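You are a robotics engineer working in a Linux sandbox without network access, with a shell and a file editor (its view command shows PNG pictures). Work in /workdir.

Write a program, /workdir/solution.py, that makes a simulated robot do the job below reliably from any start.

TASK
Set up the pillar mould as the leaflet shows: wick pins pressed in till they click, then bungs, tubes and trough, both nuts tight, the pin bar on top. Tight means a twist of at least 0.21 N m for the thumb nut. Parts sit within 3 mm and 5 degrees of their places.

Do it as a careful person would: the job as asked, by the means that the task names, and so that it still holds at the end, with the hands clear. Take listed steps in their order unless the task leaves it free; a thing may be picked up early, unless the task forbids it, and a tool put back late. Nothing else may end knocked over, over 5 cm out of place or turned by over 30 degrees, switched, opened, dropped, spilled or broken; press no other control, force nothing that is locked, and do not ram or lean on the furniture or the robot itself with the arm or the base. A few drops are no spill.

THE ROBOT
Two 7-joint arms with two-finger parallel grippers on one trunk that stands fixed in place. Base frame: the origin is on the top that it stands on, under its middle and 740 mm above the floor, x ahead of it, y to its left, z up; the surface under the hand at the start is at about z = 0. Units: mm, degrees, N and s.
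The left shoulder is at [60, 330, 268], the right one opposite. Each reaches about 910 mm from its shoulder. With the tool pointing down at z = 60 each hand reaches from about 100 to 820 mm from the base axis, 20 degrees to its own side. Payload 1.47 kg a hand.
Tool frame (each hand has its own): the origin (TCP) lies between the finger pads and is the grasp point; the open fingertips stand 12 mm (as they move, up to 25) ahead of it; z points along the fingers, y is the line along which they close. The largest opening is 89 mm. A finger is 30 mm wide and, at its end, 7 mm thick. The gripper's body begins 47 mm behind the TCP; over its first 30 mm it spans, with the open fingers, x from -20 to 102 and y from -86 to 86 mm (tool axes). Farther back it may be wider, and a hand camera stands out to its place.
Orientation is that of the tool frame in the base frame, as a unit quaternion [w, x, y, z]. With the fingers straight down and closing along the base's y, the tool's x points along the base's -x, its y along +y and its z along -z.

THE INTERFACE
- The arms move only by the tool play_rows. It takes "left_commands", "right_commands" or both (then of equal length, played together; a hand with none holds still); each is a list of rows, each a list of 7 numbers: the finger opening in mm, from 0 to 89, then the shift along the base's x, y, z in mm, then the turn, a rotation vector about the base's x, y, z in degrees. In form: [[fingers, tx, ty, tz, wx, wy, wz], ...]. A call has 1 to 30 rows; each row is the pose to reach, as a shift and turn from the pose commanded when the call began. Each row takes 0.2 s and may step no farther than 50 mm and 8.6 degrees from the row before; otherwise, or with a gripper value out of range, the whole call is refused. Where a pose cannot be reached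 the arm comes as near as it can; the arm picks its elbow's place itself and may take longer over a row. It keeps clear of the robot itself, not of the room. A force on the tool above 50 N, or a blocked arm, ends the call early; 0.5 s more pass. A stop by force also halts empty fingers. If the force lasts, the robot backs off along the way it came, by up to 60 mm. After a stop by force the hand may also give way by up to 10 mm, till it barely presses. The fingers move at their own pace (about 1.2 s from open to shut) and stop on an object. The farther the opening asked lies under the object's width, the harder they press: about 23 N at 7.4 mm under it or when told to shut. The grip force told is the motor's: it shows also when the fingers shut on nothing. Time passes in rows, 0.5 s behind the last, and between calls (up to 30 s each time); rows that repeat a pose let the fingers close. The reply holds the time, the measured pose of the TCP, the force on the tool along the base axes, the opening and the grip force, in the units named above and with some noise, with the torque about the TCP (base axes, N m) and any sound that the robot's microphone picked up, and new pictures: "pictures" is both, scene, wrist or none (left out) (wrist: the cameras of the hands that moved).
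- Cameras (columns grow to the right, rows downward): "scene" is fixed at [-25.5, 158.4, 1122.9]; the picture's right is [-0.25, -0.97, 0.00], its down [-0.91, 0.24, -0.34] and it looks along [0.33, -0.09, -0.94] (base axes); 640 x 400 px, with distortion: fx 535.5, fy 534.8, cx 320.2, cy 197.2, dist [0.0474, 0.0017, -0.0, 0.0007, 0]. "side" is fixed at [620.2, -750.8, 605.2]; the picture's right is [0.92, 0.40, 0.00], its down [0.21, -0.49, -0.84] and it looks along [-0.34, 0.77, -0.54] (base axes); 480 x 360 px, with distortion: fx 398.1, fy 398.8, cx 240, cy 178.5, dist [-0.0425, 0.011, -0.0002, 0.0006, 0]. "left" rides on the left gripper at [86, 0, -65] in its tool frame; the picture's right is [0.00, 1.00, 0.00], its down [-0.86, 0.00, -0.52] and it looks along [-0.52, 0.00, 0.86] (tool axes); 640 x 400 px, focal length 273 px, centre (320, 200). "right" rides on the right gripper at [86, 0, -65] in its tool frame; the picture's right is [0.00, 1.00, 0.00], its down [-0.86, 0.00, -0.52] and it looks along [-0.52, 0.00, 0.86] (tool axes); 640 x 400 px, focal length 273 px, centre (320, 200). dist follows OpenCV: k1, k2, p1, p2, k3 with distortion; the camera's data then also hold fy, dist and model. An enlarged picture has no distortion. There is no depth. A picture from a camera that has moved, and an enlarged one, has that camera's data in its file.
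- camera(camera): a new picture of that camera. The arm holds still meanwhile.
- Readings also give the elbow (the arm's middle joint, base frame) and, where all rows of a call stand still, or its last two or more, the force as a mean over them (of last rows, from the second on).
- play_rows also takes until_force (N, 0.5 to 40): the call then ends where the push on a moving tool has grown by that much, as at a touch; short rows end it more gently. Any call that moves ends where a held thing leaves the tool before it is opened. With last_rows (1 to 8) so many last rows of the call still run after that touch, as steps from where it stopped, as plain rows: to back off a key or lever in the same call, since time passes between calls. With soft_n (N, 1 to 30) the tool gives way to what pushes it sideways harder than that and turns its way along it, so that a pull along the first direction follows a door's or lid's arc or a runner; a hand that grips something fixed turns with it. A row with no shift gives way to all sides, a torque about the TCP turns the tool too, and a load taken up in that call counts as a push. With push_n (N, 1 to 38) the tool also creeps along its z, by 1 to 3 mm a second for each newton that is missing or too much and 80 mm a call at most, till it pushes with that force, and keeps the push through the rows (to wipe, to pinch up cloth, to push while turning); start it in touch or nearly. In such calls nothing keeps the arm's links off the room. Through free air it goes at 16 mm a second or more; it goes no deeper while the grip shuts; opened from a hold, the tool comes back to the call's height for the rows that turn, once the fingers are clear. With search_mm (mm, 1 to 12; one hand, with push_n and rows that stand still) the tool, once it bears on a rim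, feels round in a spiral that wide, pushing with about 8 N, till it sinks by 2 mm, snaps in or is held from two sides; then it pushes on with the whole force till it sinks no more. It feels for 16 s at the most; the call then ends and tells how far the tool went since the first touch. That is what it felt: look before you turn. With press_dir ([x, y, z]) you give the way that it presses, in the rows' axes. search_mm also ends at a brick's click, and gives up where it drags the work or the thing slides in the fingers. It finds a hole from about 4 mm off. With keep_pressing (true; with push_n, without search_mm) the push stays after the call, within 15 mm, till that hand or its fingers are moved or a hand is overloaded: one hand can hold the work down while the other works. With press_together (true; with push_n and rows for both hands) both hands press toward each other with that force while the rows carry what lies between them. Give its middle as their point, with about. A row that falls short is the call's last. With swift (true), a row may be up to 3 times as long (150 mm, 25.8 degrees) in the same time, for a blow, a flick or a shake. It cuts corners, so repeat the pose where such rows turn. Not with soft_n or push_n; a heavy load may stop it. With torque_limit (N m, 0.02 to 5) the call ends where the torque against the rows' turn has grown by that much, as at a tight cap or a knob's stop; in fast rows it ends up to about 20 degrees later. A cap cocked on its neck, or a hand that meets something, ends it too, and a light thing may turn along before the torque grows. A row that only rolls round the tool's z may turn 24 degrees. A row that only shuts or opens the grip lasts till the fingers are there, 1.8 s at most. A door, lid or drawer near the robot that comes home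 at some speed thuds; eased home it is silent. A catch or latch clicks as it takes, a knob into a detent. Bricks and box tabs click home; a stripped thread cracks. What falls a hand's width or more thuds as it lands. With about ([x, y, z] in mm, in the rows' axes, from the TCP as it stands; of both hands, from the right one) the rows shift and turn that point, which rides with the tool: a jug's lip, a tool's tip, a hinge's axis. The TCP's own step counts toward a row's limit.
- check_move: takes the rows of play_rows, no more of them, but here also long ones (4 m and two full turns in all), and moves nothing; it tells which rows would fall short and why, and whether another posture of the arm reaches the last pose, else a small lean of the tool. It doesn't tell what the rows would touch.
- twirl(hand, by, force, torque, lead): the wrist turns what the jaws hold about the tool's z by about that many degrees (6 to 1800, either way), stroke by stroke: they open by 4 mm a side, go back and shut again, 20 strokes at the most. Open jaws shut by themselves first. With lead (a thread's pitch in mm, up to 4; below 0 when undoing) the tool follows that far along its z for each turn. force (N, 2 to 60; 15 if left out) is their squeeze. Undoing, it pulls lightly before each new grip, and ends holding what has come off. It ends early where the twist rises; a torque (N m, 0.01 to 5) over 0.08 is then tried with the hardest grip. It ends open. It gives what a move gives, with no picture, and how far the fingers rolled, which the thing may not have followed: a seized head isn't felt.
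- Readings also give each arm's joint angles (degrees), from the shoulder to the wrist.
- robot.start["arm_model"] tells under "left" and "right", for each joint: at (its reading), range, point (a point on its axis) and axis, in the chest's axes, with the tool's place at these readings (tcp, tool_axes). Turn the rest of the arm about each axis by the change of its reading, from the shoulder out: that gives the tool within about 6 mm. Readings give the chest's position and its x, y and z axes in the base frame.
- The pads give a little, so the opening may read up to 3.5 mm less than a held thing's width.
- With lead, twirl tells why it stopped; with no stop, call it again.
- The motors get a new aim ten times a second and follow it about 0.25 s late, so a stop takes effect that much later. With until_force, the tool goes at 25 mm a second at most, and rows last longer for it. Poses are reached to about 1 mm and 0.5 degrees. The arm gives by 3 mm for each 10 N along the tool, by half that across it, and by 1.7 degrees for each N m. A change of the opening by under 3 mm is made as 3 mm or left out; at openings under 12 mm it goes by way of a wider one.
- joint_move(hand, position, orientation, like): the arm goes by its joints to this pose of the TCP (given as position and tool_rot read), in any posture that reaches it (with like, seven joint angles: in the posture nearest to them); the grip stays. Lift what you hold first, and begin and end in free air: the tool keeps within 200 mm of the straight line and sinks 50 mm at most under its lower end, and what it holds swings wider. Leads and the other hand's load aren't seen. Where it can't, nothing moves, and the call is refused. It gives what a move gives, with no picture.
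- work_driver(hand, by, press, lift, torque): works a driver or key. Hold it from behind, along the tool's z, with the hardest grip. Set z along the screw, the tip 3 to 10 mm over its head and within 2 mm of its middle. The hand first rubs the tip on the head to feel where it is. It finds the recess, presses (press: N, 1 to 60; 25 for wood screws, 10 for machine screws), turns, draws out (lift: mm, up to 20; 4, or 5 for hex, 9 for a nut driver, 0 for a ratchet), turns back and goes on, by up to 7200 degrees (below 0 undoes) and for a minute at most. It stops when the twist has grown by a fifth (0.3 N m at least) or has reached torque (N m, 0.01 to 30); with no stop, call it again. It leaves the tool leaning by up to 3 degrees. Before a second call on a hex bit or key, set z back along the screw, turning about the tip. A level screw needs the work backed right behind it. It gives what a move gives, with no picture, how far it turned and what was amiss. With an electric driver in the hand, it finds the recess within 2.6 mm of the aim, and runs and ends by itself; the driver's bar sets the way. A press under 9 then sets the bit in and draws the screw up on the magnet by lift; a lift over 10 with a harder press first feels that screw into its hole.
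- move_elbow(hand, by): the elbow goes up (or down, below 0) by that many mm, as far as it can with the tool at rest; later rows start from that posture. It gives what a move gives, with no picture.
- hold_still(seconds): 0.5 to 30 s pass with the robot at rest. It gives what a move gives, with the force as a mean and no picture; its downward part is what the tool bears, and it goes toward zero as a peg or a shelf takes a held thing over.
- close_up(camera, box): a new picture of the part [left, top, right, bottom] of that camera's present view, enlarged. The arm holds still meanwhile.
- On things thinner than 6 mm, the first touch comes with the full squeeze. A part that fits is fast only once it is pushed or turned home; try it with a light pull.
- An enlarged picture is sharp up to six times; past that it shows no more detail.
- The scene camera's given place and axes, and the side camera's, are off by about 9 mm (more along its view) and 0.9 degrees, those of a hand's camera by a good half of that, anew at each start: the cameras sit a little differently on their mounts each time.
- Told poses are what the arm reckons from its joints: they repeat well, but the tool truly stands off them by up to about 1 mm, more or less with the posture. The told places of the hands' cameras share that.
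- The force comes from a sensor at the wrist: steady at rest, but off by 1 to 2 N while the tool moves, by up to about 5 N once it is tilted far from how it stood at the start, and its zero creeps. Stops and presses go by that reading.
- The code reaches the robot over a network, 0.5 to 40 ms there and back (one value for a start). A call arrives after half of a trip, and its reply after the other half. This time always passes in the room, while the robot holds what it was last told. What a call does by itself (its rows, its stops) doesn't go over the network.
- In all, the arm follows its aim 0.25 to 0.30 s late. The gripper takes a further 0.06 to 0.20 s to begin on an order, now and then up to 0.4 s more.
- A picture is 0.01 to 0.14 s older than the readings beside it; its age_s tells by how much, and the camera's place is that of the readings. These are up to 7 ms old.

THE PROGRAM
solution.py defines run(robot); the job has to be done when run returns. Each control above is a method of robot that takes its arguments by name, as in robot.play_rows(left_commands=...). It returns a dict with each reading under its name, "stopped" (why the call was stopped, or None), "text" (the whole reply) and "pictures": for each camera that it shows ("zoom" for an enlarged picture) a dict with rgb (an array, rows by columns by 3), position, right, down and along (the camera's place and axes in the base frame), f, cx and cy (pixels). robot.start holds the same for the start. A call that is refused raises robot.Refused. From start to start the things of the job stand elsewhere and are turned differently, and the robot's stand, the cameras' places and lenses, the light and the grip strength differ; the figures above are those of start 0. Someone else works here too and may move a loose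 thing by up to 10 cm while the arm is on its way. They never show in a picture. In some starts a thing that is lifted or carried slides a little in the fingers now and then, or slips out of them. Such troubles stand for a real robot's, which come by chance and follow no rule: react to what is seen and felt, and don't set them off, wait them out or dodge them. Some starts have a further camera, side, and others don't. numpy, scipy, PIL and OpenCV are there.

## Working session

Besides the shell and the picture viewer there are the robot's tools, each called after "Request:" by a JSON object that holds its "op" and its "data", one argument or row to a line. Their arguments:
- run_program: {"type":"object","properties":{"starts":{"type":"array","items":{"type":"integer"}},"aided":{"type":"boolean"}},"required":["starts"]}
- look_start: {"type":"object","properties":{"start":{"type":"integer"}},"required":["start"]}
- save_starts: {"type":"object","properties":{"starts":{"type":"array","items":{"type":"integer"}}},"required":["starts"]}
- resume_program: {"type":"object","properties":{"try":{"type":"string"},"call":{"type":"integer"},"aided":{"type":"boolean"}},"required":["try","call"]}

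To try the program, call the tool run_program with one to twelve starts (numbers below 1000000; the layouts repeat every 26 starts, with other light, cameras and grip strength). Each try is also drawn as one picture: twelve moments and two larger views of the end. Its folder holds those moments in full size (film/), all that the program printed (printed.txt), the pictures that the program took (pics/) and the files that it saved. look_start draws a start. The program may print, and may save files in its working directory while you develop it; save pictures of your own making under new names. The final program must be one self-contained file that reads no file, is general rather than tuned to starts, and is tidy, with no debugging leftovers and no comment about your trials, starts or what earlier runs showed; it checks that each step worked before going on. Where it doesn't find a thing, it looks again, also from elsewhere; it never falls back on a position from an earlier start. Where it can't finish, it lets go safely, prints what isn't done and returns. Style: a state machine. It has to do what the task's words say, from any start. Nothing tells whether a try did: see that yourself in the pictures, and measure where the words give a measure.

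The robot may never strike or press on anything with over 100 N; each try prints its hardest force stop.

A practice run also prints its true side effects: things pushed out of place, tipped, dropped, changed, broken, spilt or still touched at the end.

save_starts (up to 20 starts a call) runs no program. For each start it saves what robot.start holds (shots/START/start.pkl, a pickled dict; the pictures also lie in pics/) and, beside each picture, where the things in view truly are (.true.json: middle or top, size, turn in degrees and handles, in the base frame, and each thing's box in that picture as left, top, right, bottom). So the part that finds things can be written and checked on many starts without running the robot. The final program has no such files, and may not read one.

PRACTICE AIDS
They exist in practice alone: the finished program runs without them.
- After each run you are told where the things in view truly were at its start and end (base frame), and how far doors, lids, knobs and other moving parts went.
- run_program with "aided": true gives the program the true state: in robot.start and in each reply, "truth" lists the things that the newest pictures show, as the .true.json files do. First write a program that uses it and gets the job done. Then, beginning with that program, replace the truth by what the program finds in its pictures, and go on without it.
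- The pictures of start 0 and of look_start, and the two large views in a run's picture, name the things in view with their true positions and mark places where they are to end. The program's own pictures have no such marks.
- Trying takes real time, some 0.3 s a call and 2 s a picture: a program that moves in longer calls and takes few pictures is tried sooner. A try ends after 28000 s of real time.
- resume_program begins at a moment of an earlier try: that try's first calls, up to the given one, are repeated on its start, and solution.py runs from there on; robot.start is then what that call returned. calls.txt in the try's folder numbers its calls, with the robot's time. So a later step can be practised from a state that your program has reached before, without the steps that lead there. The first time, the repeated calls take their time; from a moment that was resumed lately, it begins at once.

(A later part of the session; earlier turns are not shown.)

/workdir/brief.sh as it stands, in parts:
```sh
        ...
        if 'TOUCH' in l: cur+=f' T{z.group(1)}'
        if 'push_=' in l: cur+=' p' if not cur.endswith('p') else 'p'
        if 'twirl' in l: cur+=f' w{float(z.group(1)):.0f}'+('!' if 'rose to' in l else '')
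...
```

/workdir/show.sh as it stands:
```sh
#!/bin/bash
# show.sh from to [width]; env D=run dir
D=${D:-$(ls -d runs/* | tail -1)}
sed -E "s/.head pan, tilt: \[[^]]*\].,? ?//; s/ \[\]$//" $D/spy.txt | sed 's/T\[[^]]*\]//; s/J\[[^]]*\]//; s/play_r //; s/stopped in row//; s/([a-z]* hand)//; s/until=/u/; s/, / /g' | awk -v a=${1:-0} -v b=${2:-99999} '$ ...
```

```bash
cd /workdir && sed -i "s/if 'push_=' in l/if 'left the tool' in l: pass\n        if 'push_=' in l/" brief.sh; ./brief.sh 036_start{27,28,30,32,37,39,41,44} | cut -c1-200; for s in 28 37 41; do D=runs/036_start$s ./show.sh 0 999 200 | tail -8; done
```

```text
== 036_start27
58: pin -100 r (131 70) T116.1 ppp SNAP@83
86: pin -50 r (135 108) lean-15 T115.8 ppp SNAP@111
114: pin 0 l (141 147) lean-30 T116.9 ppp SNAP@141
144: pin 50 l (153 226) lean-30 T117.4 ppp SNAP@169
172: pin 100 l (147 186) lean-30 T116.7 ppp SNAP@197
200: bung -100 r (155 -74) nomark@213
214: bung -100 r (150 -76) [approach->choose]
217: bung -100 r (344 146)
256: bung -50 l (466 247) POP@291 SNAP, THUD@293
296: bung 0 l (492 332)
334: bung 50 l (404 356) THUD@369
372: bung 100 r (150 -3) THUD@410 END real 1244
== 036_start28
64: bar -100 l (456 179) RELAY T32.3
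88: pin -100 l (257 405) THUD, THUD@103 LEFT@103 {stuck the pin slipped out} END real 363
== 036_start30
59: pin -100 l (202 238) lean-15 T123.9 T123.8 T114.0 {out 102.0} T115.2 ppp SNAP@97
100: pin -50 r (118 104) lean-15 T115.7 ppp SNAP@127
130: pin 0 l (136 136) lean15 T115.3 ppp SNAP@157
160: pin 50 l (180 204) lean-30 T116.5 ppp SNAP@185
188: pin 100 l (158 169) lean-30 [approach->choose]
193: pin 100 l (207 251) lean-15 [approach->choose]
199: pin 100 l (157 171) lean-30 T116.5 ppp SNAP@225
228: bung -100 r (452 42) nomark@241
242: bung -100 r (450 42) [approach->choose]
244: bung -100 r (452 -6) THUD@278
281: bung -50 l (456 102)
321: bung 0 l (383 136) THUD@356
359: bung 50 l (406 408) POP@393 SNAP, THUD@395
398: bung 100 l (190 332) lean-30 RELAY BLOCKED@419 {stuck the arm met something on its way} END real 1231
== 036_start32
63: bar -100 l (420 141) RELAY T29.6
87: pin -100 l (318 470) T121.4 T122.6 T114.1 {out 102.1} T121.7 T122.1 T122.3 T122.1 T122.5 T123.8 T113.9 {out 101.9} T123.9 T115.2 ppp SNAP@144
147: pin -50 l (306 509) T115.3 ppp SNAP@170
173: pin 0 l (293 546) T121.3 T123.0 T113.0 {out 101.0} T121.3 T122.1 T121.9 T122.9 T121.6 T123.2 T113.1 {out 101.1} T123.1 T114.3 ppp SNAP@230
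233: pin 50 l (281 584) T121.5 T121.9 T113.7 {out 101.7} T120.7 ppp SNAP@266
269: pin 100 l (269 622) T121.5 T123.4 T113.4 {out 101.4} T120.2 ppp SNAP@300
303: bung -100 l (514 470)
342: bung -50 l (110 580) THUD@380
383: bung 0 l (410 659)
421: bung 50 l (122 218) lean-30 RELAY T36.5
448: bung 50 l (139 75) [approach->choose]
454: bung 50 l (142 72) THUD@489
492: bung 100 l (148 422) lean-30 RELAY REFUSED@510
== 036_start37
62: trough -100 l (234 49) RELAY T154.8 THUD@83 no-trough@88 no-trough@124 no-trough@160 {stuck finding a pin within reach for -100 did not work} END real 613
== 036_start39
63: trough -100 l (228 79) RELAY T25.7
87: pin -100 l (255 379) T161.3 T159.7 {out 147.7} T160.8 ppp SNAP@118
121: pin -50 l (241 418) T115.5 ppp SNAP@146
149: pin 0 l (228 453) T116.1 ppp SNAP@174
177: pin 50 l (214 490) T115.1 ppp SNAP@203
206: pin 100 l (200 528) T121.9 T121.8 T113.5 {out 101.5} T114.8 ppp SNAP@240
243: bung -100 l (470 262)
281: bung -50 l (410 351) POP@314 SNAP, THUD@316
319: bung 0 l (372 423) THUD@354
357: bung 50 l (464 462) POP@391 SNAP@393
396: bung 100 l (144 192) lean15 RELAY T36.8
422: bung 100 l (321 321) [approach->choose]
427: bung 100 l (324 321) POP@461 SNAP, THUD@463 END real 1320
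== 036_start41
58: pin -100 r (143 28) T122.4 T123.3 T114.0 {out 102.0} T124.0 T122.2 T122.5 T115.4 ppp SNAP@102
105: pin -50 r (139 66) T114.9 ppppp SNAP@133
136: pin 0 r (132 105) lean-15 THUD@151 LEFT@151 {stuck the pin slipped out} END real 520
== 036_start44
63: trough -100 l (234 200) lean-15 RELAY T26.5
91: pin -100 l (258 435) T115.4 ppp SNAP@118
121: pin -50 l (260 475) T121.9 T122.7 T113.6 {out 101.6} T121.6 T122.3 T121.2 T122.0 T122.4 T122.7 T113.7 {out 101.7} T122.5 T123.1 T123.6 T123.6 T122.0 T123.8 T113.7 {out 101.7} T123.6 T114.8 ppp SN
207: pin 0 l (262 515) T114.8 ppp SNAP@231
234: pin 50 l (264 555) T115.8 pppp SNAP@258
261: pin 100 l (267 595) T121.4 T122.8 T113.4 {out 101.4} T114.7 ppp SNAP@295
298: bung -100 l (454 541) THUD@333
336: bung -50 l (100 565) THUD@374
377: bung 0 l (334 649) THUD@412
415: bung 50 l (398 703)
453: bung 100 l (197 439) lean-15 RELAY T35.4
480: bung 100 l (195 548) [approach->choose]
486: bung 100 l (197 552) THUD@522 END real 1427
100 l t184.4 [257.6 406.0 180.0] F[0.1 0.1 -0.1]  g4.0 
101 l t185.6 [257.7 405.9 285.4] F[0.3 -0.1 -0.2]  g4.0 
   # hold [ -0.2   0.  101.7] 210.08
   # > lift -> carry
102 l t186.5 [314.4 427.5 285.2] F[-0.1 -0.1 0.1]  g4.0 
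103 joint_ l t188.1 [381.7 223.2 287.7] F[-0.2 -2.3 -1.0]  g0.0  ['heard: thud thud' 'stopped : the held thing left the tool; the commanded pose is now the measured one']
   # NOTE stuck the pin slipped out
   # END real 363
   # search bar 160 (426.0 73.0 0 85.0)
   # search block 160 (285.0 349.0 0 92.5)
   # search tube 160 (169.5 -213.5 0 0.0) (418.5 -132.5 0 0.0) (421.5 -201.5 0 0.0) (399.0 -353.0 0 0.0) (334.5 -426.5 0 0.0)
   # search bung 160 (488.0 499.5 0 0.0) (399.5 276.0 0 0.0) (156.5 259.5 0 0.0) (14.0 240.0 0 0.0) (314.0 513.0 0 0.0)
   # search nut 160 (169.0 -41.5 0 0.0) (163.0 -323.5 0 0.0)
   # > look_again -> choose
   # NOTE stuck finding a pin within reach for -100 did not work
   # END real 613
148 r t245.4 [127.5 103.1 180.6] F[-0.5 0.4 -0.2]  g4.1 
149 r t246.5 [118.3 76.9 284.8] F[-0.4 0.4 0.3]  g4.1 
   # hold [-24.7  -0.   99. ] 209.82
   # > lift -> carry
150 r t247.5 [166.1 40.5 284.8] F[-0.6 0.3 -0.2]  g4.1 
151 joint_ r t249.4 [260.0 -20.6 280.9] F[0.7 -0.7 0.3]  g0.0  ['heard: thud' 'stopped : the held thing left the tool; the commanded pose is now the measured one']
   # NOTE stuck the pin slipped out
   # END real 520
```

```bash
cd /workdir && D=runs/036_start37 ./show.sh 60 90 200 | grep -v hold_s; D=runs/036_start30 ./show.sh 398 420 260 | grep -E "PLAN|^41[5-9]"; D=runs/036_start32 ./show.sh 492 511 200 | grep -E "PLAN|^50[6-9]|^510"; grep -E "^41[89]" runs/036_start30/spy.txt | grep -o "J\[[^]]*\]"; grep -E "^50[6-9]" runs/036_start32/spy.txt | grep -o "J\[[^]]*\]"
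```

```text
60 r u4.0 t83.9 [330.7 -0.1 131.9] F[0.6 -0.2 -0.3]  g88.9 
62 r t85.3 [330.1 -0.2 285.2] F[0.0 0.1 -0.5]  g88.9 
   # marks 52 r5.3 -100:2.7,1.2 -50:3.2,1.1 0:3.6,0.8 50:4.1,0.6
   # marks 54 r5.3 -100:-0.3,-3.6 -50:0.2,-4.0 0:0.6,-4.3 50:0.9,-4.5 100:1.3,-4.8
   # marks 56 r5.3 -100:2.2,1.5 -50:2.5,1.5 0:3.0,1.6 50:3.3,1.6
   # marks 58 r5.3 -100:-2.9,4.3 -50:-2.5,4.0 0:-2.1,3.7 50:-1.6,3.4 100:-1.2,3.0
   # marks 61 r5.3 -100:-0.3,4.8 -50:0.2,4.6 0:0.6,4.3
   # marks 52 r5.3 -100:-0.1,0.1 -50:-0.1,0.1 0:-0.0,0.0 50:-0.0,-0.0
   # marks 54 r5.3 -100:0.1,0.0 -50:0.2,-0.0 0:0.2,-0.1 50:0.1,-0.1 100:0.1,-0.1
   # marks 56 r5.3 -100:-0.1,-0.1 -50:-0.2,-0.1 0:-0.1,-0.1 50:-0.2,-0.2
   # marks 58 r5.3 -100:0.0,0.1 -50:0.0,0.1 0:0.0,0.1 50:0.1,0.1 100:0.1,0.0
   # marks 61 r5.3 -100:-0.1,-0.0 -50:0.0,0.1 0:-0.0,0.1
   # mount [-3.8 -3.  -1.5 -0.2 -0.3  0.6] (330.1 50.0 0 90.0) 676.0
   # search leaflet 3 (295.5 56.5 0 90.0)
   # search trough 3 (234.0 49.0 0 90.0)
   # search bar 3 (429.0 73.0 0 82.5)
   # search block 3 (285.0 349.0 0 92.5)
   # search tube 3 (435.0 -129.5 0 0.0) (169.5 -213.5 0 0.0) (421.5 -201.5 0 0.0) (399.0 -353.0 0 0.0) (334.5 -428.0 0 0.0)
   # search bung 3 (488.0 499.5 0 0.0) (158.0 261.0 0 0.0) (14.0 240.0 0 0.0) (314.0 513.0 0 0.0) (399.5 276.0 0 0.0)
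   # search nut 3 (169.0 -41.5 0 0.0) (161.5 -323.5 0 0.0) (241.0 120.5 0 0.0) (233.5 71.0 0 0.0) (232.0 23.0 0 0.0) (250.0 -22.0 0 0.0) (230.5 -104.5 0 0.0)
   # > survey -> choose
   # PLAN trough -100.0 left (234.0 49.0 0 90.0) lean 0.0 yaw 90 90 room 7.9 spot (525.1 50.0 0 90.0) real 223
   # > choose -> approach
63 joint_ r t118.6 [190.2 -687.1 380.2] F[-0.3 -0.4 -0.2]  g88.9 
65 joint_ l t122.3 [233.4 48.9 285.1] F[0.0 0.1 0.2]  g88.9 
67 l t124.8 [234.1 48.8 284.6] F[0.3 -0.2 0.3]  g60.7 
   # search trough 68 (235.0 47.0 0 90.0)
   # > approach -> grasp
70 l u4.0 t132.0 [234.2 49.0 135.2] F[0.3 -0.3 0.6]  g60.7 
71 l u4.0 t135.7 [233.9 49.2 55.3] F[0.0 0.0 0.5]  g60.7 
   # marks 72 r11.6 -50:1.3,0.6 0:1.4,0.5 50:1.6,0.6 100:1.8,0.4
73 l u4.0 t136.6 [234.9 49.7 55.3] F[0.1 0.1 0.3]  g60.7 
74 l u3 t139.3 [234.9 49.5 25.9] F[0.3 0.0 0.5]  g60.7 
75 l t140.7 [234.7 49.6 26.0] F[0.2 -0.1 0.4]  g51.9 
   # > grasp -> lift
   # marks 76 r11.6 -50:-0.2,0.0 0:-0.1,0.1 50:0.0,-0.1
77 l t142.1 [235.3 49.6 55.6] F[0.1 -0.1 -2.0]  g51.9 
78 l t144.0 [235.5 49.7 284.6] F[0.1 -0.3 -2.1]  g51.9 
   # hold [-0.   0.1 26. ] -0.24
   # > lift -> set_down
79 joint_ l t146.3 [524.0 49.9 285.8] F[0.4 0.2 -2.2]  g51.9 
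82 l u4.0 t153.6 [524.1 49.6 154.8] F[0.0 0.2 -2.4]  g51.9  [' 28 : TOUCH']
83 l t155.7 [525.0 50.5 154.5] F[0.0 0.0 0.3]  g61.6  ['heard: thud']
84 l t156.6 [525.0 50.6 184.9] F[0.2 -0.2 0.2]  g61.6 
85 l t157.9 [524.8 50.0 285.1] F[0.2 0.0 0.5]  g61.6 
   # > set_down -> choose
   # > choose -> look_again
86 joint_ l t162.8 [328.0 599.0 379.3] F[0.5 0.0 0.0]  g61.6 
89 joint_ l t165.1 [388.8 519.4 380.3] F[0.3 0.2 0.4]  g61.6 
   # PLAN bung 100.0 left (189.5 332.5 0 0.0) lean -30.0 yaw 300 135 room 14.0 spot (311.0 332.6 0 89.7) real 1169
415 l t621.8 [303.2 190.7 285.0] F[-0.7 -0.8 -0.2]  g20.8 
416 joint_ l t627.4 [323.2 367.2 285.3] F[0.1 0.2 -0.5]  g20.8 
417 hold_s r secon=0.5 t628.4 [190.6 -686.9 380.3] F[0.5 0.9 0.2]  g41.6 
418 l t629.5 [218.1 421.3 281.6] F[0.1 0.5 -0.5]  g20.8  ['the left wrist leant on something up to 36 N']
419 l t630.6 [217.7 419.4 282.5] F[0.1 0.5 -0.4]  g20.8  ['the left wrist leant on something up to 74 N' ' 1 : the arm was blocked (hand on something outside); the commanded pose is now the measured one']
   # PLAN bung 100.0 left (147.5 422.0 0 0.0) lean -30.0 yaw 345 165 room 14.0 spot (244.4 500.6 0 89.8) real 1390
507 l t770.8 [149.3 424.2 65.5] F[0.8 -1.1 1.3]  g20.8 
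508 l t772.9 [272.7 391.7 286.0] F[1.1 -1.0 1.3]  g20.8 
509 l t774.0 [330.5 408.5 284.9] F[0.9 -1.1 1.8]  g20.8 
510 joint_move REFUSED it found no way there; nothing moved
J[-42, -64, -16, 156, 15, 90, -95]
J[-42, -64, -16, 156, 15, 90, -95]
J[-13, -33, -8, 176, -22, 65, 161]
J[-6, -27, 1, 132, -10, 102, 160]
J[-7, -15, 1, 123, -10, 100, 159]
```

View /workdir/runs/036_start37/film.png

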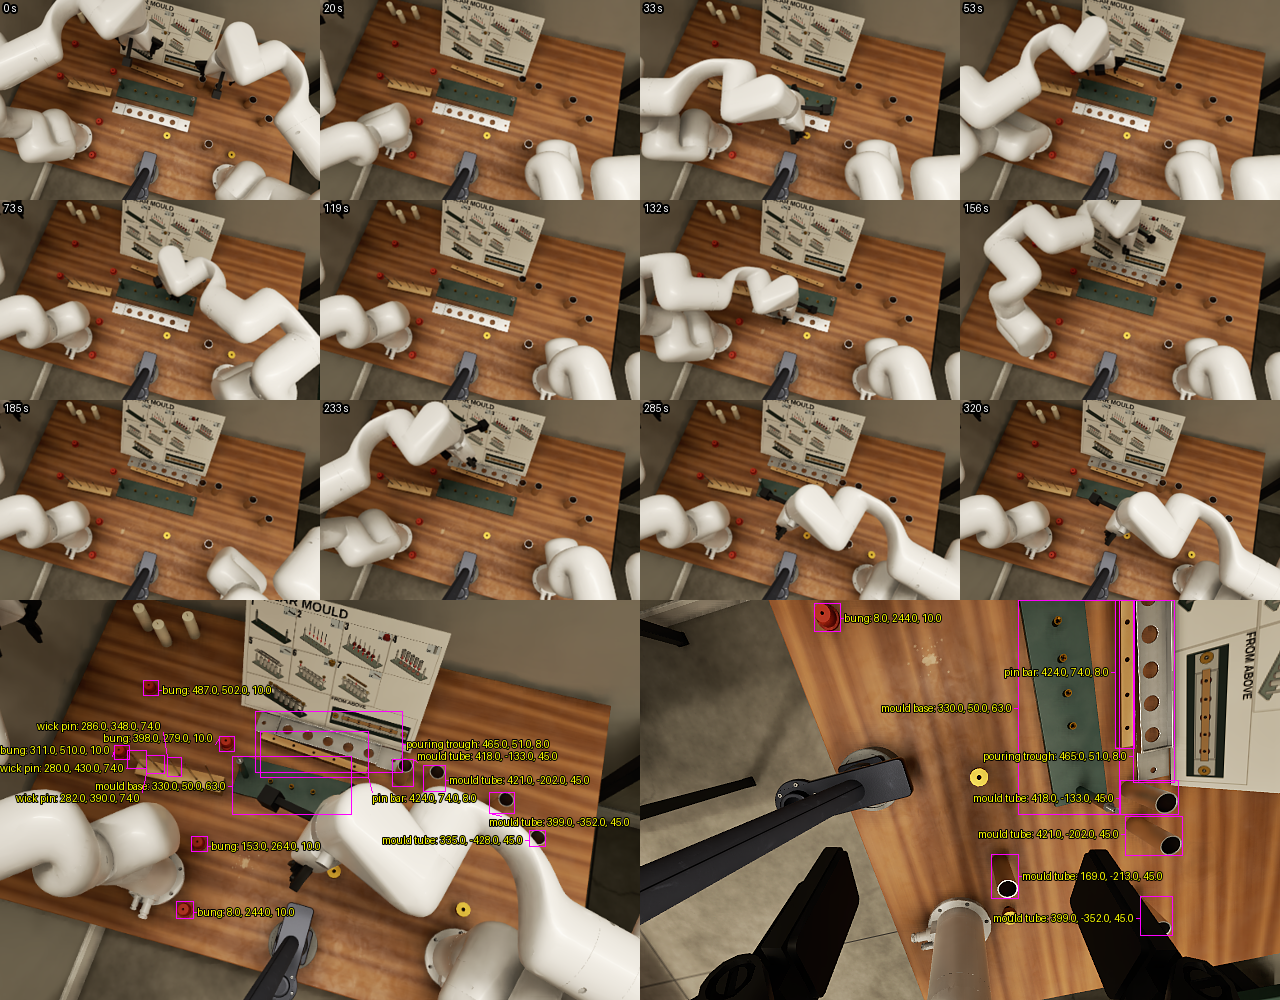

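```bash
cd /workdir && wc -l src/*.py && cat src/a_geometry.py src/b_view.py
```

```text
  171 src/a_geometry.py
  152 src/b_view.py
  111 src/c_find.py
  172 src/d_arm.py
  230 src/e_room.py
  477 src/f_job.py
 1313 total
"""Sets up the pillar mould: pins, bungs, tubes, trough, nuts and pin bar, in that order.

Both hand cameras are calibrated on the mould's sockets, the table is surveyed, and a state
machine then fetches each part, fits it and checks it. Lengths are in mm, angles in degrees.
"""
import re
from copy import copy
from dataclasses import dataclass, replace

import cv2
import numpy as np
from scipy.ndimage import maximum_filter
from scipy.optimize import least_squares
from scipy.spatial.transform import Rotation

UP = np.array([0.0, 0.0, 1.0])
TOOL_DOWN = np.diag([-1.0, 1.0, -1.0])
CAMERA_AT = np.array([86.0, 0.0, -65.0])
CAMERA_AXES = np.array([[0.0, 1.0, 0.0], [-0.8561, 0.0, -0.5168], [-0.5168, 0.0, 0.8561]])
PICTURE, FOCAL = np.array([640, 400]), 273.0
COLUMNS = np.array([[60.0, 330.0, 0.0], [60.0, -330.0, 0.0]])
CARRY_HEIGHT = 285.0


# ---------------------------------------------------------------- geometry

def turn(vector):
    return Rotation.from_rotvec(vector, degrees=True).as_matrix()


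def turn_of(matrix):
    return Rotation.from_matrix(matrix).as_rotvec(degrees=True)


def heading(degrees):
    angle = np.radians(degrees)
    return np.stack([np.cos(angle), np.sin(angle), np.zeros_like(angle)], -1)


def bearing(vector):
    return float(np.degrees(np.arctan2(vector[1], vector[0])))


def wrap(degrees, period=360.0):
    return (degrees + period / 2) % period - period / 2


def at(point, z):
    return np.array([point[0], point[1], z], float)


def apart(a, b):
    return float(np.hypot(a[0] - b[0], a[1] - b[1]))


def crossing(eye, point, other, normal):
    """The shift along the line of sight that brings the point into the plane through the other."""
    shift = (point - eye) * ((other - point) @ normal) / ((point - eye) @ normal)
    return shift * min(1.0, 2.5 / max(np.linalg.norm(shift), 1e-6))


def attitude(yaw, lean=0.0):
    """Fingers down, the camera looking toward yaw; a lean tips the fingers that way too."""
    return turn([0, 0, yaw]) @ turn([0, -lean, 0]) @ TOOL_DOWN


def yaw_of(tool):
    return bearing(tool[:, 1]) - 90


def finger_reach(gap):
    """How far the fingertips stand ahead of the TCP."""
    return float(np.interp(gap, [0, 12, 26, 40, 60, 75, 89], [24.4, 25.3, 25.1, 24.0, 20.9, 17.0, 12.0]))


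@dataclass(eq=False)
class Pose:
    """Where something stands: the middle of its foot, and the direction of its length."""
    centre: np.ndarray
    yaw: float = 0.0

    def point(self, along=0.0, z=0.0, across=0.0):
        return self.centre + along * heading(self.yaw) + across * heading(self.yaw + 90) + z * UP


# ---------------------------------------------------------------- the parts

def bright(colours):
    return colours[..., 0].copy()


def dark(colours):
    return -colours[..., 0]


def warm(colours):
    return (colours[..., 0] - colours[..., 2]) / (colours.sum(-1) + 30)


def ruddy(colours):
    return (colours[..., 0] - colours[..., 1]) / (colours.sum(-1) + 30)


@dataclass(frozen=True)
class Marks:
    """A row of level circles by which a thing is measured; shade falls outward across their rims."""
    places: tuple
    z: float
    radius: float
    shade: object


@dataclass(frozen=True, eq=False)
class Kind:
    """A thing's size and marks, how it is gripped and where it goes on the mould."""
    name: str
    length: float
    width: float
    height: float
    marks: Marks = None
    tip: float = 0.0        # the fingertips' height over its foot
    opening: float = 0.0    # of the fingers, before the grip
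    gap: float = 0.0        # what the fingers read when they hold it
    slots: tuple = ()       # its places along the base
    above: float = 0.0      # the height of its foot just before it meets the mould
    seat: float = 0.0       # the height of its foot when it is home

    @property
    def long(self):
        return self.length > self.width


SOCKETS, STUDS, MIDDLE = (-100.0, -50.0, 0.0, 50.0, 100.0), (-160.0, 160.0), (0.0,)
BASE = Kind("base", 360, 90, 12, Marks(SOCKETS, 22, 5.3, bright))
POST = Kind("post", 15, 15, 126)
LEAFLET = Kind("leaflet", 425, 24, 0)
BLOCK = Kind("block", 200, 39, 28, Marks((-80.0, -40.0, 0.0, 40.0, 80.0), 28, 2.7, dark))
PIN = Kind("pin", 4, 4, 135, None, 77.3, 24, 4, SOCKETS, 28, 12.5)
BUNG = Kind("bung", 34, 34, 20, Marks(MIDDLE, 20, 2.25, dark), 8.8, 42, 21, SOCKETS, 152, 12)
TUBE = Kind("tube", 32, 32, 90, Marks(MIDDLE, 90, 14, dark), 67.3, 48, 31, SOCKETS, 156, 16)
TROUGH = Kind("trough", 350, 52, 16, Marks(SOCKETS, 3.8, 11.6, warm), 3.6, 61, 52, MIDDLE, 155, 106)
NUT = Kind("nut", 30, 30, 24, Marks(MIDDLE, 24, 3.7, dark), 12.2, 46, 29, STUDS, 132, 111)
BAR = Kind("bar", 260, 18, 16, Marks(SOCKETS, 16, 3.4, dark), 4.5, 27, 18, MIDDLE, 154, 122)
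ORDER = (PIN, BUNG, TUBE, TROUGH, NUT, BAR)
PIN_FOOT = 6.0
TIPS = Marks(SOCKETS, 147, 1.0, bright)
FLANGES = Marks(SOCKETS, 16, 17, ruddy)


@dataclass(eq=False)
class Thing(Pose):
    kind: Kind = None

    def outline_distance(self, points):
        """How far these points lie outside its footprint."""
        offset = np.asarray(points, float)[..., :2] - self.centre[:2]
        if not self.kind.long:
            return np.linalg.norm(offset, axis=-1) - self.kind.width / 2
        beyond = np.abs(offset @ heading(self.yaw + np.array([0, 90]))[:, :2].T) - [self.kind.length / 2, self.kind.width / 2]
        return np.linalg.norm(np.maximum(beyond, 0), axis=-1) + np.minimum(beyond.max(-1), 0)

    def surface(self):
        """Points on its top and down its sides."""
        length, width, height = self.kind.length, self.kind.width, self.kind.height
        if self.kind.long:
            grid = np.meshgrid(*(np.linspace(-size / 2, size / 2, int(size / 9) + 2) for size in (length, width)))
            return self.point(grid[0].reshape(-1, 1), height, grid[1].reshape(-1, 1))
        ring = width / 2 * heading(np.linspace(0, 360, int(width / 2.5) + 4, endpoint=False))
        return np.vstack([self.point(z=z) + ring for z in np.arange(height, 5, -20)] + [self.point(z=height)])


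# ---------------------------------------------------------------- pictures

class View:
    """A hand camera's picture, placed in the base frame by way of the camera's mount."""

    def __init__(self, picture, tcp, gap, mount):
        self.rgb, self.gap = picture["rgb"].astype(np.float32), gap
        self.f, self.centre = picture["f"], np.array([picture["cx"], picture["cy"]])
        told = np.array([picture["right"], picture["down"], picture["along"]]).T @ CAMERA_AXES
        self.tool, self.tcp = Rotation.from_matrix(told).as_matrix(), np.array(tcp, float)
        self.wood = wood_tint(self.rgb)
        self.set_mount(mount)

    def set_mount(self, mount):
        self.place = self.tcp + self.tool @ (CAMERA_AT + mount[:3])
        self.axes = turn(mount[3:]) @ CAMERA_AXES @ self.tool.T

    def project(self, points):
        seen = (np.asarray(points, float) - self.place) @ self.axes.T
        return self.centre + self.f * seen[..., :2] / np.maximum(seen[..., 2:], 1e-3)

    def shows(self, points, margin=0.0):
        pixels = self.project(points)
        return ((pixels > margin) & (pixels < np.array(self.rgb.shape[1::-1]) - margin)).all(-1)

    def behind_fingers(self, points):
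        """Whether the hand's own fingers hide these points."""
        eye = (self.place - self.tcp) @ self.tool
        sight = (points - self.place) @ self.tool
        hidden = np.zeros(sight.shape[:-1], bool)
        for face in (-16.0, 0.0, 16.0):
            share = (face - eye[0]) / np.minimum(sight[..., 0], -1e-6)
            side = np.abs(eye[1] + share * sight[..., 1]) - self.gap / 2
            back = finger_reach(self.gap) + 2 - eye[2] - share * sight[..., 2]
            hidden |= (share < 1) & (back > 0) & (side > -2) & (side < 10 + 0.6 * back)
        return hidden

    def grain(self, point):
        """The size of a pixel at this point."""
        return float((point - self.place) @ self.axes[2] / self.f)

    def at_height(self, point, z):
        """Where the line of sight to this point passes the height z."""
        return self.place + (point - self.place) * (z - self.place[2]) / (point[2] - self.place[2])

    def sample(self, points):
        pixels = (self.project(points) - 0.5).astype(np.float32)
        return cv2.remap(self.rgb, pixels[..., 0], pixels[..., 1], cv2.INTER_LINEAR, borderMode=cv2.BORDER_REPLICATE)

    def plan(self, centre, half, step, yaw=0.0):
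        """The picture laid flat on the level square round centre: its colours and their places."""
        along, across = (np.arange(-h, h + step / 2, step) for h in np.broadcast_to(half, 2))
        places = centre + along[:, None, None] * heading(yaw) + across[None, :, None] * heading(yaw + 90)
        return self.sample(places), places


def ring_map(plan, radius):
    """From -1 to 1: how steadily the plan darkens outward on a circle of this radius (in cells)."""
    smooth = cv2.GaussianBlur(plan, (0, 0), 0.8)
    down, right = cv2.Sobel(smooth, cv2.CV_32F, 0, 1), cv2.Sobel(smooth, cv2.CV_32F, 1, 0)
    size = np.hypot(down, right)
    size += np.percentile(size, 80) + 1e-6
    rows, columns = np.mgrid[-int(radius + 3):int(radius + 4), -int(radius + 3):int(radius + 4)]
    rows, columns = rows - rows.mean(), columns - columns.mean()
    distance = np.hypot(rows, columns) + 1e-9
    weight = np.exp(-0.5 * ((distance - radius) / 0.8) ** 2)
    weight /= weight.sum() * distance
    return -(cv2.filter2D(down / size, -1, weight * rows) + cv2.filter2D(right / size, -1, weight * columns))


def best_place(score, places):
    cell = np.unravel_index(score.argmax(), score.shape)
    return places[cell].copy(), float(score[cell])


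def fit_circle(view, shade, centre, radius, reach):
    """Fits a level circle to the edge where shade(colours) falls outward.

    Gives its centre, its radius and the share of its rim that was found.
    """
    centre, spokes = np.array(centre, float), heading(np.arange(0, 360, 4.0))
    pixel = max(view.grain(centre), 0.1)
    slope, index = np.c_[spokes[:, :2], np.ones(len(spokes))], np.arange(len(spokes))
    for width in (max(reach, 2.5 * pixel), max(reach / 2, 2.5 * pixel), 2.5 * pixel):
        steps = np.arange(-width - 2 * pixel, width + 2 * pixel, pixel / 2)
        profile = shade(view.sample(centre + spokes[:, None] * (radius + steps)[None, :, None]))
        fall = cv2.GaussianBlur(-np.gradient(profile, axis=1), (9, 1), 1.5)
        peak = fall[:, 3:-3].argmax(1) + 3
        before, top, after = (fall[index, peak + k] for k in (-1, 0, 1))
        edge = steps[peak] + np.clip((before - after) / np.minimum(2 * (before - 2 * top + after), -1e-9), -1, 1) * pixel / 2
        weight = np.ones(len(edge))
        for _ in range(10):
            change = np.linalg.lstsq(slope * weight[:, None], edge * weight, rcond=None)[0]
            miss = edge - slope @ change
            weight = (1 + (miss / max(0.3 * pixel, np.median(np.abs(miss)))) ** 2) ** -0.75
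        centre[:2] += change[:2]
        radius += change[2]
    return centre, radius, float(np.mean((np.abs(miss) < max(0.8 * pixel, 0.02 * radius, 0.25)) & (top > 0)))


def find_marks(view, pose, marks, slack):
    """The marks that this picture shows within slack of their places, as pairs of place and centre."""
    step = marks.radius / 10
    shown = [along for along in marks.places
             if view.shows(pose.point(along, marks.z), 20) and not view.behind_fingers(pose.point(along, marks.z))]
    maps = []
    for along in shown:
        colours, places = view.plan(pose.point(along, marks.z), slack + 1.5 * marks.radius, step)
        inside = np.linalg.norm(places - pose.point(along, marks.z), axis=-1) < slack
        maps.append((ring_map(marks.shade(colours), 10) * inside, places))
    if not maps:
        return []
    play = 2 * int(2.5 / step) + 1
    together = sum(maximum_filter(score, play) for score, _ in maps)
    near = maximum_filter(together >= together.max() - 1e-6, play)
    found = []
    for along, (score, places) in zip(shown, maps):
        centre, strength = best_place(score * near, places)
        if strength > 0.33 and view.shows(centre, 5 + marks.radius / view.grain(centre)):
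            centre, radius, share = fit_circle(view, marks.shade, centre, marks.radius, 0.15 * marks.radius)
            if share > 0.55 and abs(radius - marks.radius) < 0.4 + 0.08 * marks.radius:
                found.append((along, centre))
    return found


def measure(view, pose, marks, slack):
    """The pose that the marks in this picture give, or None where it shows none."""
    found = find_marks(view, pose, marks, slack)
    if not found:
        return None
    alongs, centres = (np.array(part) for part in zip(*found))
    yaw = pose.yaw
    if np.ptp(alongs) >= 80:
        yaw += wrap(bearing((alongs - alongs.mean()) @ centres) - yaw)
    return Pose(at(np.median(centres - alongs[:, None] * heading(yaw), axis=0), pose.centre[2]), yaw)


def adjust(sightings, base, mount):
    """The camera's mount and the base's pose that fit the pixels of the sockets best, and the misfit."""
    def misses(x):
        pose, out = Pose(at(x[6:8], 0), x[8]), []
        for view, pixels in sightings:
            view.set_mount(x[:6])
            for along, pixel in pixels:
                point = pose.point(along, BASE.marks.z)
                out.append((view.project(point) - pixel) * view.grain(point))
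        return np.r_[np.ravel(out), x[:3] / 100, x[3:6] / 5]

    fit = least_squares(misses, np.r_[mount, base.centre[:2], base.yaw], loss="soft_l1", f_scale=0.3)
    return fit.x[:6], Pose(at(fit.x[6:8], 0), fit.x[8]), float(np.percentile(np.abs(misses(fit.x)[:-6]), 80))
```

```bash
cd /workdir && cat src/c_find.py src/d_arm.py
```

```text
# ---------------------------------------------------------------- finding things

def tints(colours):
    """Red against green, green against blue, and brightness, as logarithms."""
    logs = np.log(colours + 8)
    return np.stack([logs[..., 0] - logs[..., 1], logs[..., 1] - logs[..., 2], logs[..., 1]], -1)


def wood_tint(rgb):
    """The tint of the table top, which is what most of the warm pixels show."""
    tint = tints(cv2.blur(rgb, (5, 5))[::4, ::4]).reshape(-1, 3)
    wooden = tint[(tint[:, 0] > 0.15) & (tint[:, 1] > 0.15) & (tint[:, 2] > 3.7)]
    return np.median(wooden if len(wooden) > 100 else tint, axis=0)


def qualities(colours, wood):
    """How red, tan, grey and so on these colours are: 0 for the table, about 1 for a part."""
    tint = tints(colours)
    reddish, golden, light = tint[..., 0], tint[..., 1], tint[..., 2] - wood[2]
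    hue = golden - reddish * wood[1] / wood[0]
    grey = np.clip((0.7 - (reddish + golden) / (wood[0] + wood[1])) / 0.45, 0, 1)
    green = np.clip((0.25 * golden + wood[0] - 0.33 - reddish) / 0.15, 0, 1)
    glare = np.clip((light - 0.5) / 0.3, 0, 1)
    tan = np.minimum(hue / 0.13, (wood[0] + 0.02 - reddish) / 0.1)
    return {"red": -hue / 0.6, "tan": tan * (1 - grey), "grey": grey, "green": green * (1 - glare),
            "brass": np.maximum((hue - 0.15) / 0.3 * (1 - grey), glare), "dark": (-light - 0.3) / 0.6}


def overhead(views, centre, half, step):
    """Qualities of the level patch round centre, as most of the views see them, and their places."""
    layers = {}
    for view in views:
        colours, places = view.plan(centre, half, step)
        unseen = ~view.shows(places) | view.behind_fingers(places)
        for name, layer in qualities(cv2.GaussianBlur(colours, (0, 0), 0.6), view.wood).items():
            layers.setdefault(name, []).append(np.where(unseen, np.inf, np.clip(layer, 0, 1)))
    seen = np.isfinite(layers["red"]).sum(0)
    middle = np.stack([np.maximum(seen - 1, 0) // 2, seen // 2]).clip(0, len(views) - 1)
    maps = {name: np.where(seen > 0, np.take_along_axis(np.sort(stack, 0), middle, 0).mean(0), 0).astype(np.float32)
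            for name, stack in layers.items()}
    return dict(maps, seen=seen > 0), places


def band(layer, step, inner, outer):
    """The mean of a layer between two radii round each cell."""
    reach = int(outer / step) + 1
    distance = np.hypot(*np.mgrid[-reach:reach + 1, -reach:reach + 1]) * step
    kernel = np.clip((outer - distance) / step + 0.5, 0, 1) * np.clip((distance - inner) / step + 0.5, 0, 1)
    return cv2.filter2D(layer, -1, kernel / kernel.sum())


def round_score(kind, maps, step):
    """How well each cell does as the middle of this round thing."""
    if kind is BUNG:
        return band(maps["red"], step, 3, 13) - band(maps["red"], step, 22, 28)
    if kind is NUT:
        return band(maps["brass"], step, 5, 13) - band(maps["brass"], step, 20, 26)
    rim = band(maps["grey"], step, 14, 16) - band(maps["grey"], step, 18, 21)
    hollow = band(maps["dark"], step, -1, 12) - band(maps["dark"], step, 14.5, 16)
    return 1.5 * np.minimum(rim, hollow)


def long_score(kind, maps, step, yaw):
    """How well each cell does as the middle of this long thing, lying at this yaw."""
    layer = maps[{BASE: "green", TROUGH: "grey", LEAFLET: "grey"}.get(kind, "tan")]
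    side = int(np.hypot(*layer.shape))
    spin = np.array([heading(yaw + 90), heading(yaw)])[:, 1::-1]
    warp = np.c_[spin, side / 2 - spin @ (np.array(layer.shape[::-1]) - 1) / 2]
    upright = cv2.warpAffine(np.dstack([layer, maps["seen"]]).astype(np.float32), warp, (side, side))

    def mean(length, width, along=0.0, across=0.0):
        box = cv2.blur(upright, (2 * round(width / step / 2 - 0.5) + 1, 2 * round(length / step / 2 - 0.5) + 1))
        return np.roll(box[..., 0] / np.maximum(box[..., 1], 0.45), (-round(along / step), -round(across / step)), (0, 1))

    near, far = (mean(kind.length, 10, across=way * (kind.width / 2 + 10)) for way in (1, -1))
    ends = sum(mean(20, kind.width, along=way * (kind.length / 2 + 12)) for way in (1, -1))
    flanks = near + 1 - far if kind is LEAFLET else np.maximum(near, far)
    score = mean(kind.length, kind.width - 2) - 0.15 * ends - flanks
    return cv2.warpAffine(score, warp, layer.shape[::-1], flags=cv2.INTER_LINEAR | cv2.WARP_INVERSE_MAP)


def search(kind, views, centre, half, least=0.5):
    """Poses where this kind of thing shows in the patch round centre, the likeliest first."""
    step = 3.0 if kind.long else 1.5
    level = {TROUGH: 6.0, BUNG: 15.0}.get(kind, kind.height)
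    maps, places = overhead(views, at(centre, level), np.add(half, kind.length / 2 + 15), step)
    yaws = np.arange(0, 180, 2.5) if kind.long else [0.0]
    scores = np.array([long_score(kind, maps, step, yaw) if kind.long else round_score(kind, maps, step) for yaw in yaws])
    score, which = scores.max(0), scores.argmax(0)
    score[(np.abs(places - at(centre, 0))[..., :2] > half).any(-1)] = 0
    score *= score == maximum_filter(score, 7)
    found = []
    for cell in np.argsort(-score, axis=None)[:np.count_nonzero(score > least)]:
        place = places.reshape(-1, 3)[cell]
        if all(apart(place, other.centre) > max(0.6 * kind.length, 28) for other in found):
            found.append(Pose(at(place, 0), float(yaws[which.flat[cell]])))
    return found


def table_edge(views):
    """How far to the left the table top is seen to reach: a wall may stand right behind it."""
    layers = []
    for view in views:
        colours, places = view.plan(np.array([330.0, 680.0, 0.0]), (200, 300), 2.0)
        unseen = ~view.shows(places) | view.behind_fingers(places)
        layers.append(np.ma.array(tints(colours)[..., :2].sum(-1), mask=unseen))
    colour = np.ma.vstack(layers)
    profile = np.where(colour.count(0) > 40, np.ma.median(colour, axis=0).filled(0), 0)
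    return float(places[0, np.cumsum(profile - 0.68 * np.median(profile[:40])).argmax(), 1])


# ---------------------------------------------------------------- the arms

class Chain:
    """One arm's kinematics, from the model that the robot gives at the start."""

    def __init__(self, start, name):
        model, chest = start["arm_model"][name], np.array(start["chest position"], float)
        to_base = np.array(start["chest axes"], float).T
        self.zero, self.limits = np.array(model["at"], float), np.array(model["range"], float)
        self.points = np.array(model["point"], float) @ to_base.T + chest
        self.axes = np.array(model["axis"], float) @ to_base.T
        self.axes /= np.linalg.norm(self.axes, axis=1, keepdims=True)
        self.tcp = to_base @ model["tcp"] + chest
        self.tool = Rotation.from_matrix(to_base @ np.array(model["tool_axes"], float).T).as_matrix()

    def forward(self, joints):
        """The joints' points and axes, the TCP and the tool's axes at these angles."""
        turns = turn(self.axes * (joints - self.zero)[:, None])
        spin, shift, points, axes = np.eye(3), np.zeros(3), [], []
        for point, axis, own in zip(self.points, self.axes, turns):
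            points.append(spin @ point + shift)
            axes.append(spin @ axis)
            spin = spin @ own
            shift = points[-1] - spin @ point
        return np.array(points), np.array(axes), spin @ self.tcp + shift, spin @ self.tool

    def inverse(self, place, tool, seed, locked=2):
        """Angles near the seed that reach the pose without rolling the upper arm, or None."""
        joints = np.array(seed, float)
        freedom = np.where(np.arange(7) == locked, 0.02, 1.0)
        for _ in range(40):
            points, axes, tcp, now = self.forward(joints)
            miss = np.r_[(place - tcp) / 300, np.radians(turn_of(tool @ now.T))]
            if np.linalg.norm(miss) < 1e-3:
                joints[6] = wrap(joints[6])
                inside = (joints > self.limits[:, 0] + 2) & (joints < self.limits[:, 1] - 2)
                return joints if inside.all() else None
            slope = np.vstack([np.cross(axes, tcp - points).T / 300, axes.T]) * freedom
            step = np.degrees(freedom * (slope.T @ np.linalg.solve(slope @ slope.T + 1e-3 * np.eye(6), miss)))
            joints += step * min(1.0, 25 / np.abs(step).max())
        return None


class Stuck(Exception):
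    """The job cannot go on."""


class Slipped(Exception):
    """The held thing has left the fingers."""


class Hand:
    """One arm with its gripper and camera. It keeps the pose last commanded as its aim."""

    def __init__(self, robot, name, sounds):
        self.robot, self.name, self.side = robot, name, 1 if name == "left" else -1
        self.chain = Chain(robot.start, name)
        self.shoulder = at(self.chain.points[0], 0)
        self.mount, self.wood, self.opening, self.loaded, self.sounds = np.zeros(6), None, 89.0, False, sounds
        self.read(robot.start)
        self.aim, self.aim_tool = self.place, self.tool

    def read(self, reply):
        w, x, y, z = reply[self.name + "_tool_rot"]
        self.place, self.tool = np.array(reply[self.name + "_position"], float), Rotation.from_quat([x, y, z, w]).as_matrix()
        self.joints, self.gap = np.array(reply[self.name + "_joint angles"], float), reply[self.name + "_finger_gap"]
        self.stopped, self.text = reply["stopped"], reply["text"]
        self.touched = "as much as was asked" in self.text
        self.sounds += re.findall(r"\w+", " ".join(re.findall(r"heard: (.*)", self.text)))
        if self.loaded and ("left the tool" in self.text or self.gap < self.opening + 1.5):
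            self.aim, self.aim_tool, self.loaded = self.place, self.tool, False
            raise Slipped

    def follow(self, reply, place, tool, straight=True):
        """Takes in the reply to a move toward this pose, and tells whether the hand got there.

        The motors ignore the last millimetre of a move, so only a miss across its way corrects the aim.
        """
        way = place - self.aim
        self.read(reply)
        miss, twist = self.place - place, turn_of(self.tool @ tool.T)
        short = way * (miss @ way) / max(way @ way, 1.0)
        arrived = not self.stopped and np.linalg.norm(miss) < 4 and np.linalg.norm(twist) < 2
        if arrived:
            trust = (0.3 if np.linalg.norm(miss - short) < 1 else 0.7) * (straight and np.linalg.norm(way) > 5)
            self.aim, self.aim_tool = place + trust * (miss - short), turn(trust * twist) @ tool
        elif self.touched and np.linalg.norm(twist) < 2:
            self.aim, self.aim_tool = place + short, tool
        else:
            self.aim, self.aim_tool = self.place, self.tool
        return arrived

    def is_at(self, place, tool):
        return np.linalg.norm(place - self.aim) < 1.5 and np.linalg.norm(turn_of(tool @ self.aim_tool.T)) < 0.7

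    def eye(self):
        return self.place + self.tool @ (CAMERA_AT + self.mount[:3])

    def azimuth(self, place):
        return bearing(place - self.shoulder)

    def posture(self, place, tool):
        """The joint angles for this pose with the arm in an upright plane, or None."""
        return self.chain.inverse(place, tool, [-self.side * self.azimuth(place), -10, 0, 140, 0, 50, 0])

    def row(self, place, tool):
        return [float(value) for value in (self.opening, *(place - self.aim), *turn_of(tool @ self.aim_tool.T))]

    def reaches(self, places, tool):
        reply = self.robot.check_move(**{self.name + "_commands": [self.row(place, tool) for place in places]})
        return "fall short" not in reply["text"]

    def move(self, place, tool=None, step=40.0, **options):
        """Goes straight to the pose, step mm a row; False where it was stopped or fell short."""
        tool = self.aim_tool if tool is None else tool
        while True:
            whole = np.array(self.row(place, tool))
            if np.abs(whole[1:]).max() < 0.12:
                return True
            count = int(max(1, np.ceil(np.linalg.norm(whole[1:4]) / step), np.ceil(np.linalg.norm(whole[4:]) / 7.5)))
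            rows = [np.r_[whole[0], whole[1:] * k / count] for k in range(1, min(count, 30) + 1)]
            reply = self.robot.play_rows(**{self.name + "_commands": [row.tolist() for row in rows]}, **options)
            arrived = self.follow(reply, self.aim + rows[-1][1:4], turn(rows[-1][4:]) @ self.aim_tool)
            if not arrived or count <= 30:
                return arrived

    def feel(self, place, tool=None, force=4.0, step=5.0):
        """Goes slowly to the pose; False where it touched something on the way."""
        return self.move(place, tool, step, until_force=force)

    def push(self, place, tool, force):
        """Presses down for a moment, steering back to this pose, off which the load bends the arm."""
        shift, twist = at(place - self.place, 0), turn_of(tool @ self.tool.T)
        rows = [[self.opening, *map(float, share * np.r_[shift, twist])] for share in (0.4, 0.8, 1, 1)]
        self.read(self.robot.play_rows(**{self.name + "_commands": rows}, push_n=force, press_dir=[0, 0, -1]))
        self.aim, self.aim_tool = at(self.aim + shift, self.place[2]), turn(twist) @ self.aim_tool

    def swing(self, place, tool):
        """Goes by the joints to the pose."""
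        x, y, z, w = Rotation.from_matrix(tool).as_quat().tolist()
        reply = self.robot.joint_move(hand=self.name, position=place.tolist(), orientation=[w, x, y, z],
                                      like=self.posture(place, tool).tolist())
        if not reply["stopped"]:
            self.read(reply)
            reply = self.robot.hold_still(seconds=0.5)
        return self.follow(reply, place, tool, straight=False)

    def grip(self, opening):
        self.opening, self.loaded = float(opening), False
        self.read(self.robot.play_rows(**{self.name + "_commands": [self.row(self.aim, self.aim_tool)] * 2}))

    def twirl(self, **options):
        self.read(self.robot.twirl(hand=self.name, **options))
        self.aim, self.aim_tool, self.opening = self.place, self.tool, float(self.gap)

    def look(self, target=None, span=None):
        """A picture: the whole view, or enlarged so that it shows span mm round the target."""
        seen = None if target is None else (turn(self.mount[3:]) @ CAMERA_AXES
                                            @ (self.tool.T @ (target - self.place) - CAMERA_AT - self.mount[:3]))
        size = 40 if seen is None else int(np.clip(np.ceil(FOCAL * span / max(seen[2], 1) / 5), 7, 40))
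        if size == 40:
            reply = self.robot.camera(camera=self.name)
        else:
            half = size * np.array([8, 5])
            middle = np.clip(PICTURE / 2 + FOCAL * seen[:2] / seen[2], half, PICTURE - half).astype(int)
            reply = self.robot.close_up(camera=self.name, box=[*map(int, middle - half), *map(int, middle + half)])
        view = View(reply["pictures"][self.name if size == 40 else "zoom"], self.place, self.gap, self.mount)
        if self.wood is not None:
            view.wood[:2] = self.wood
        return view
```

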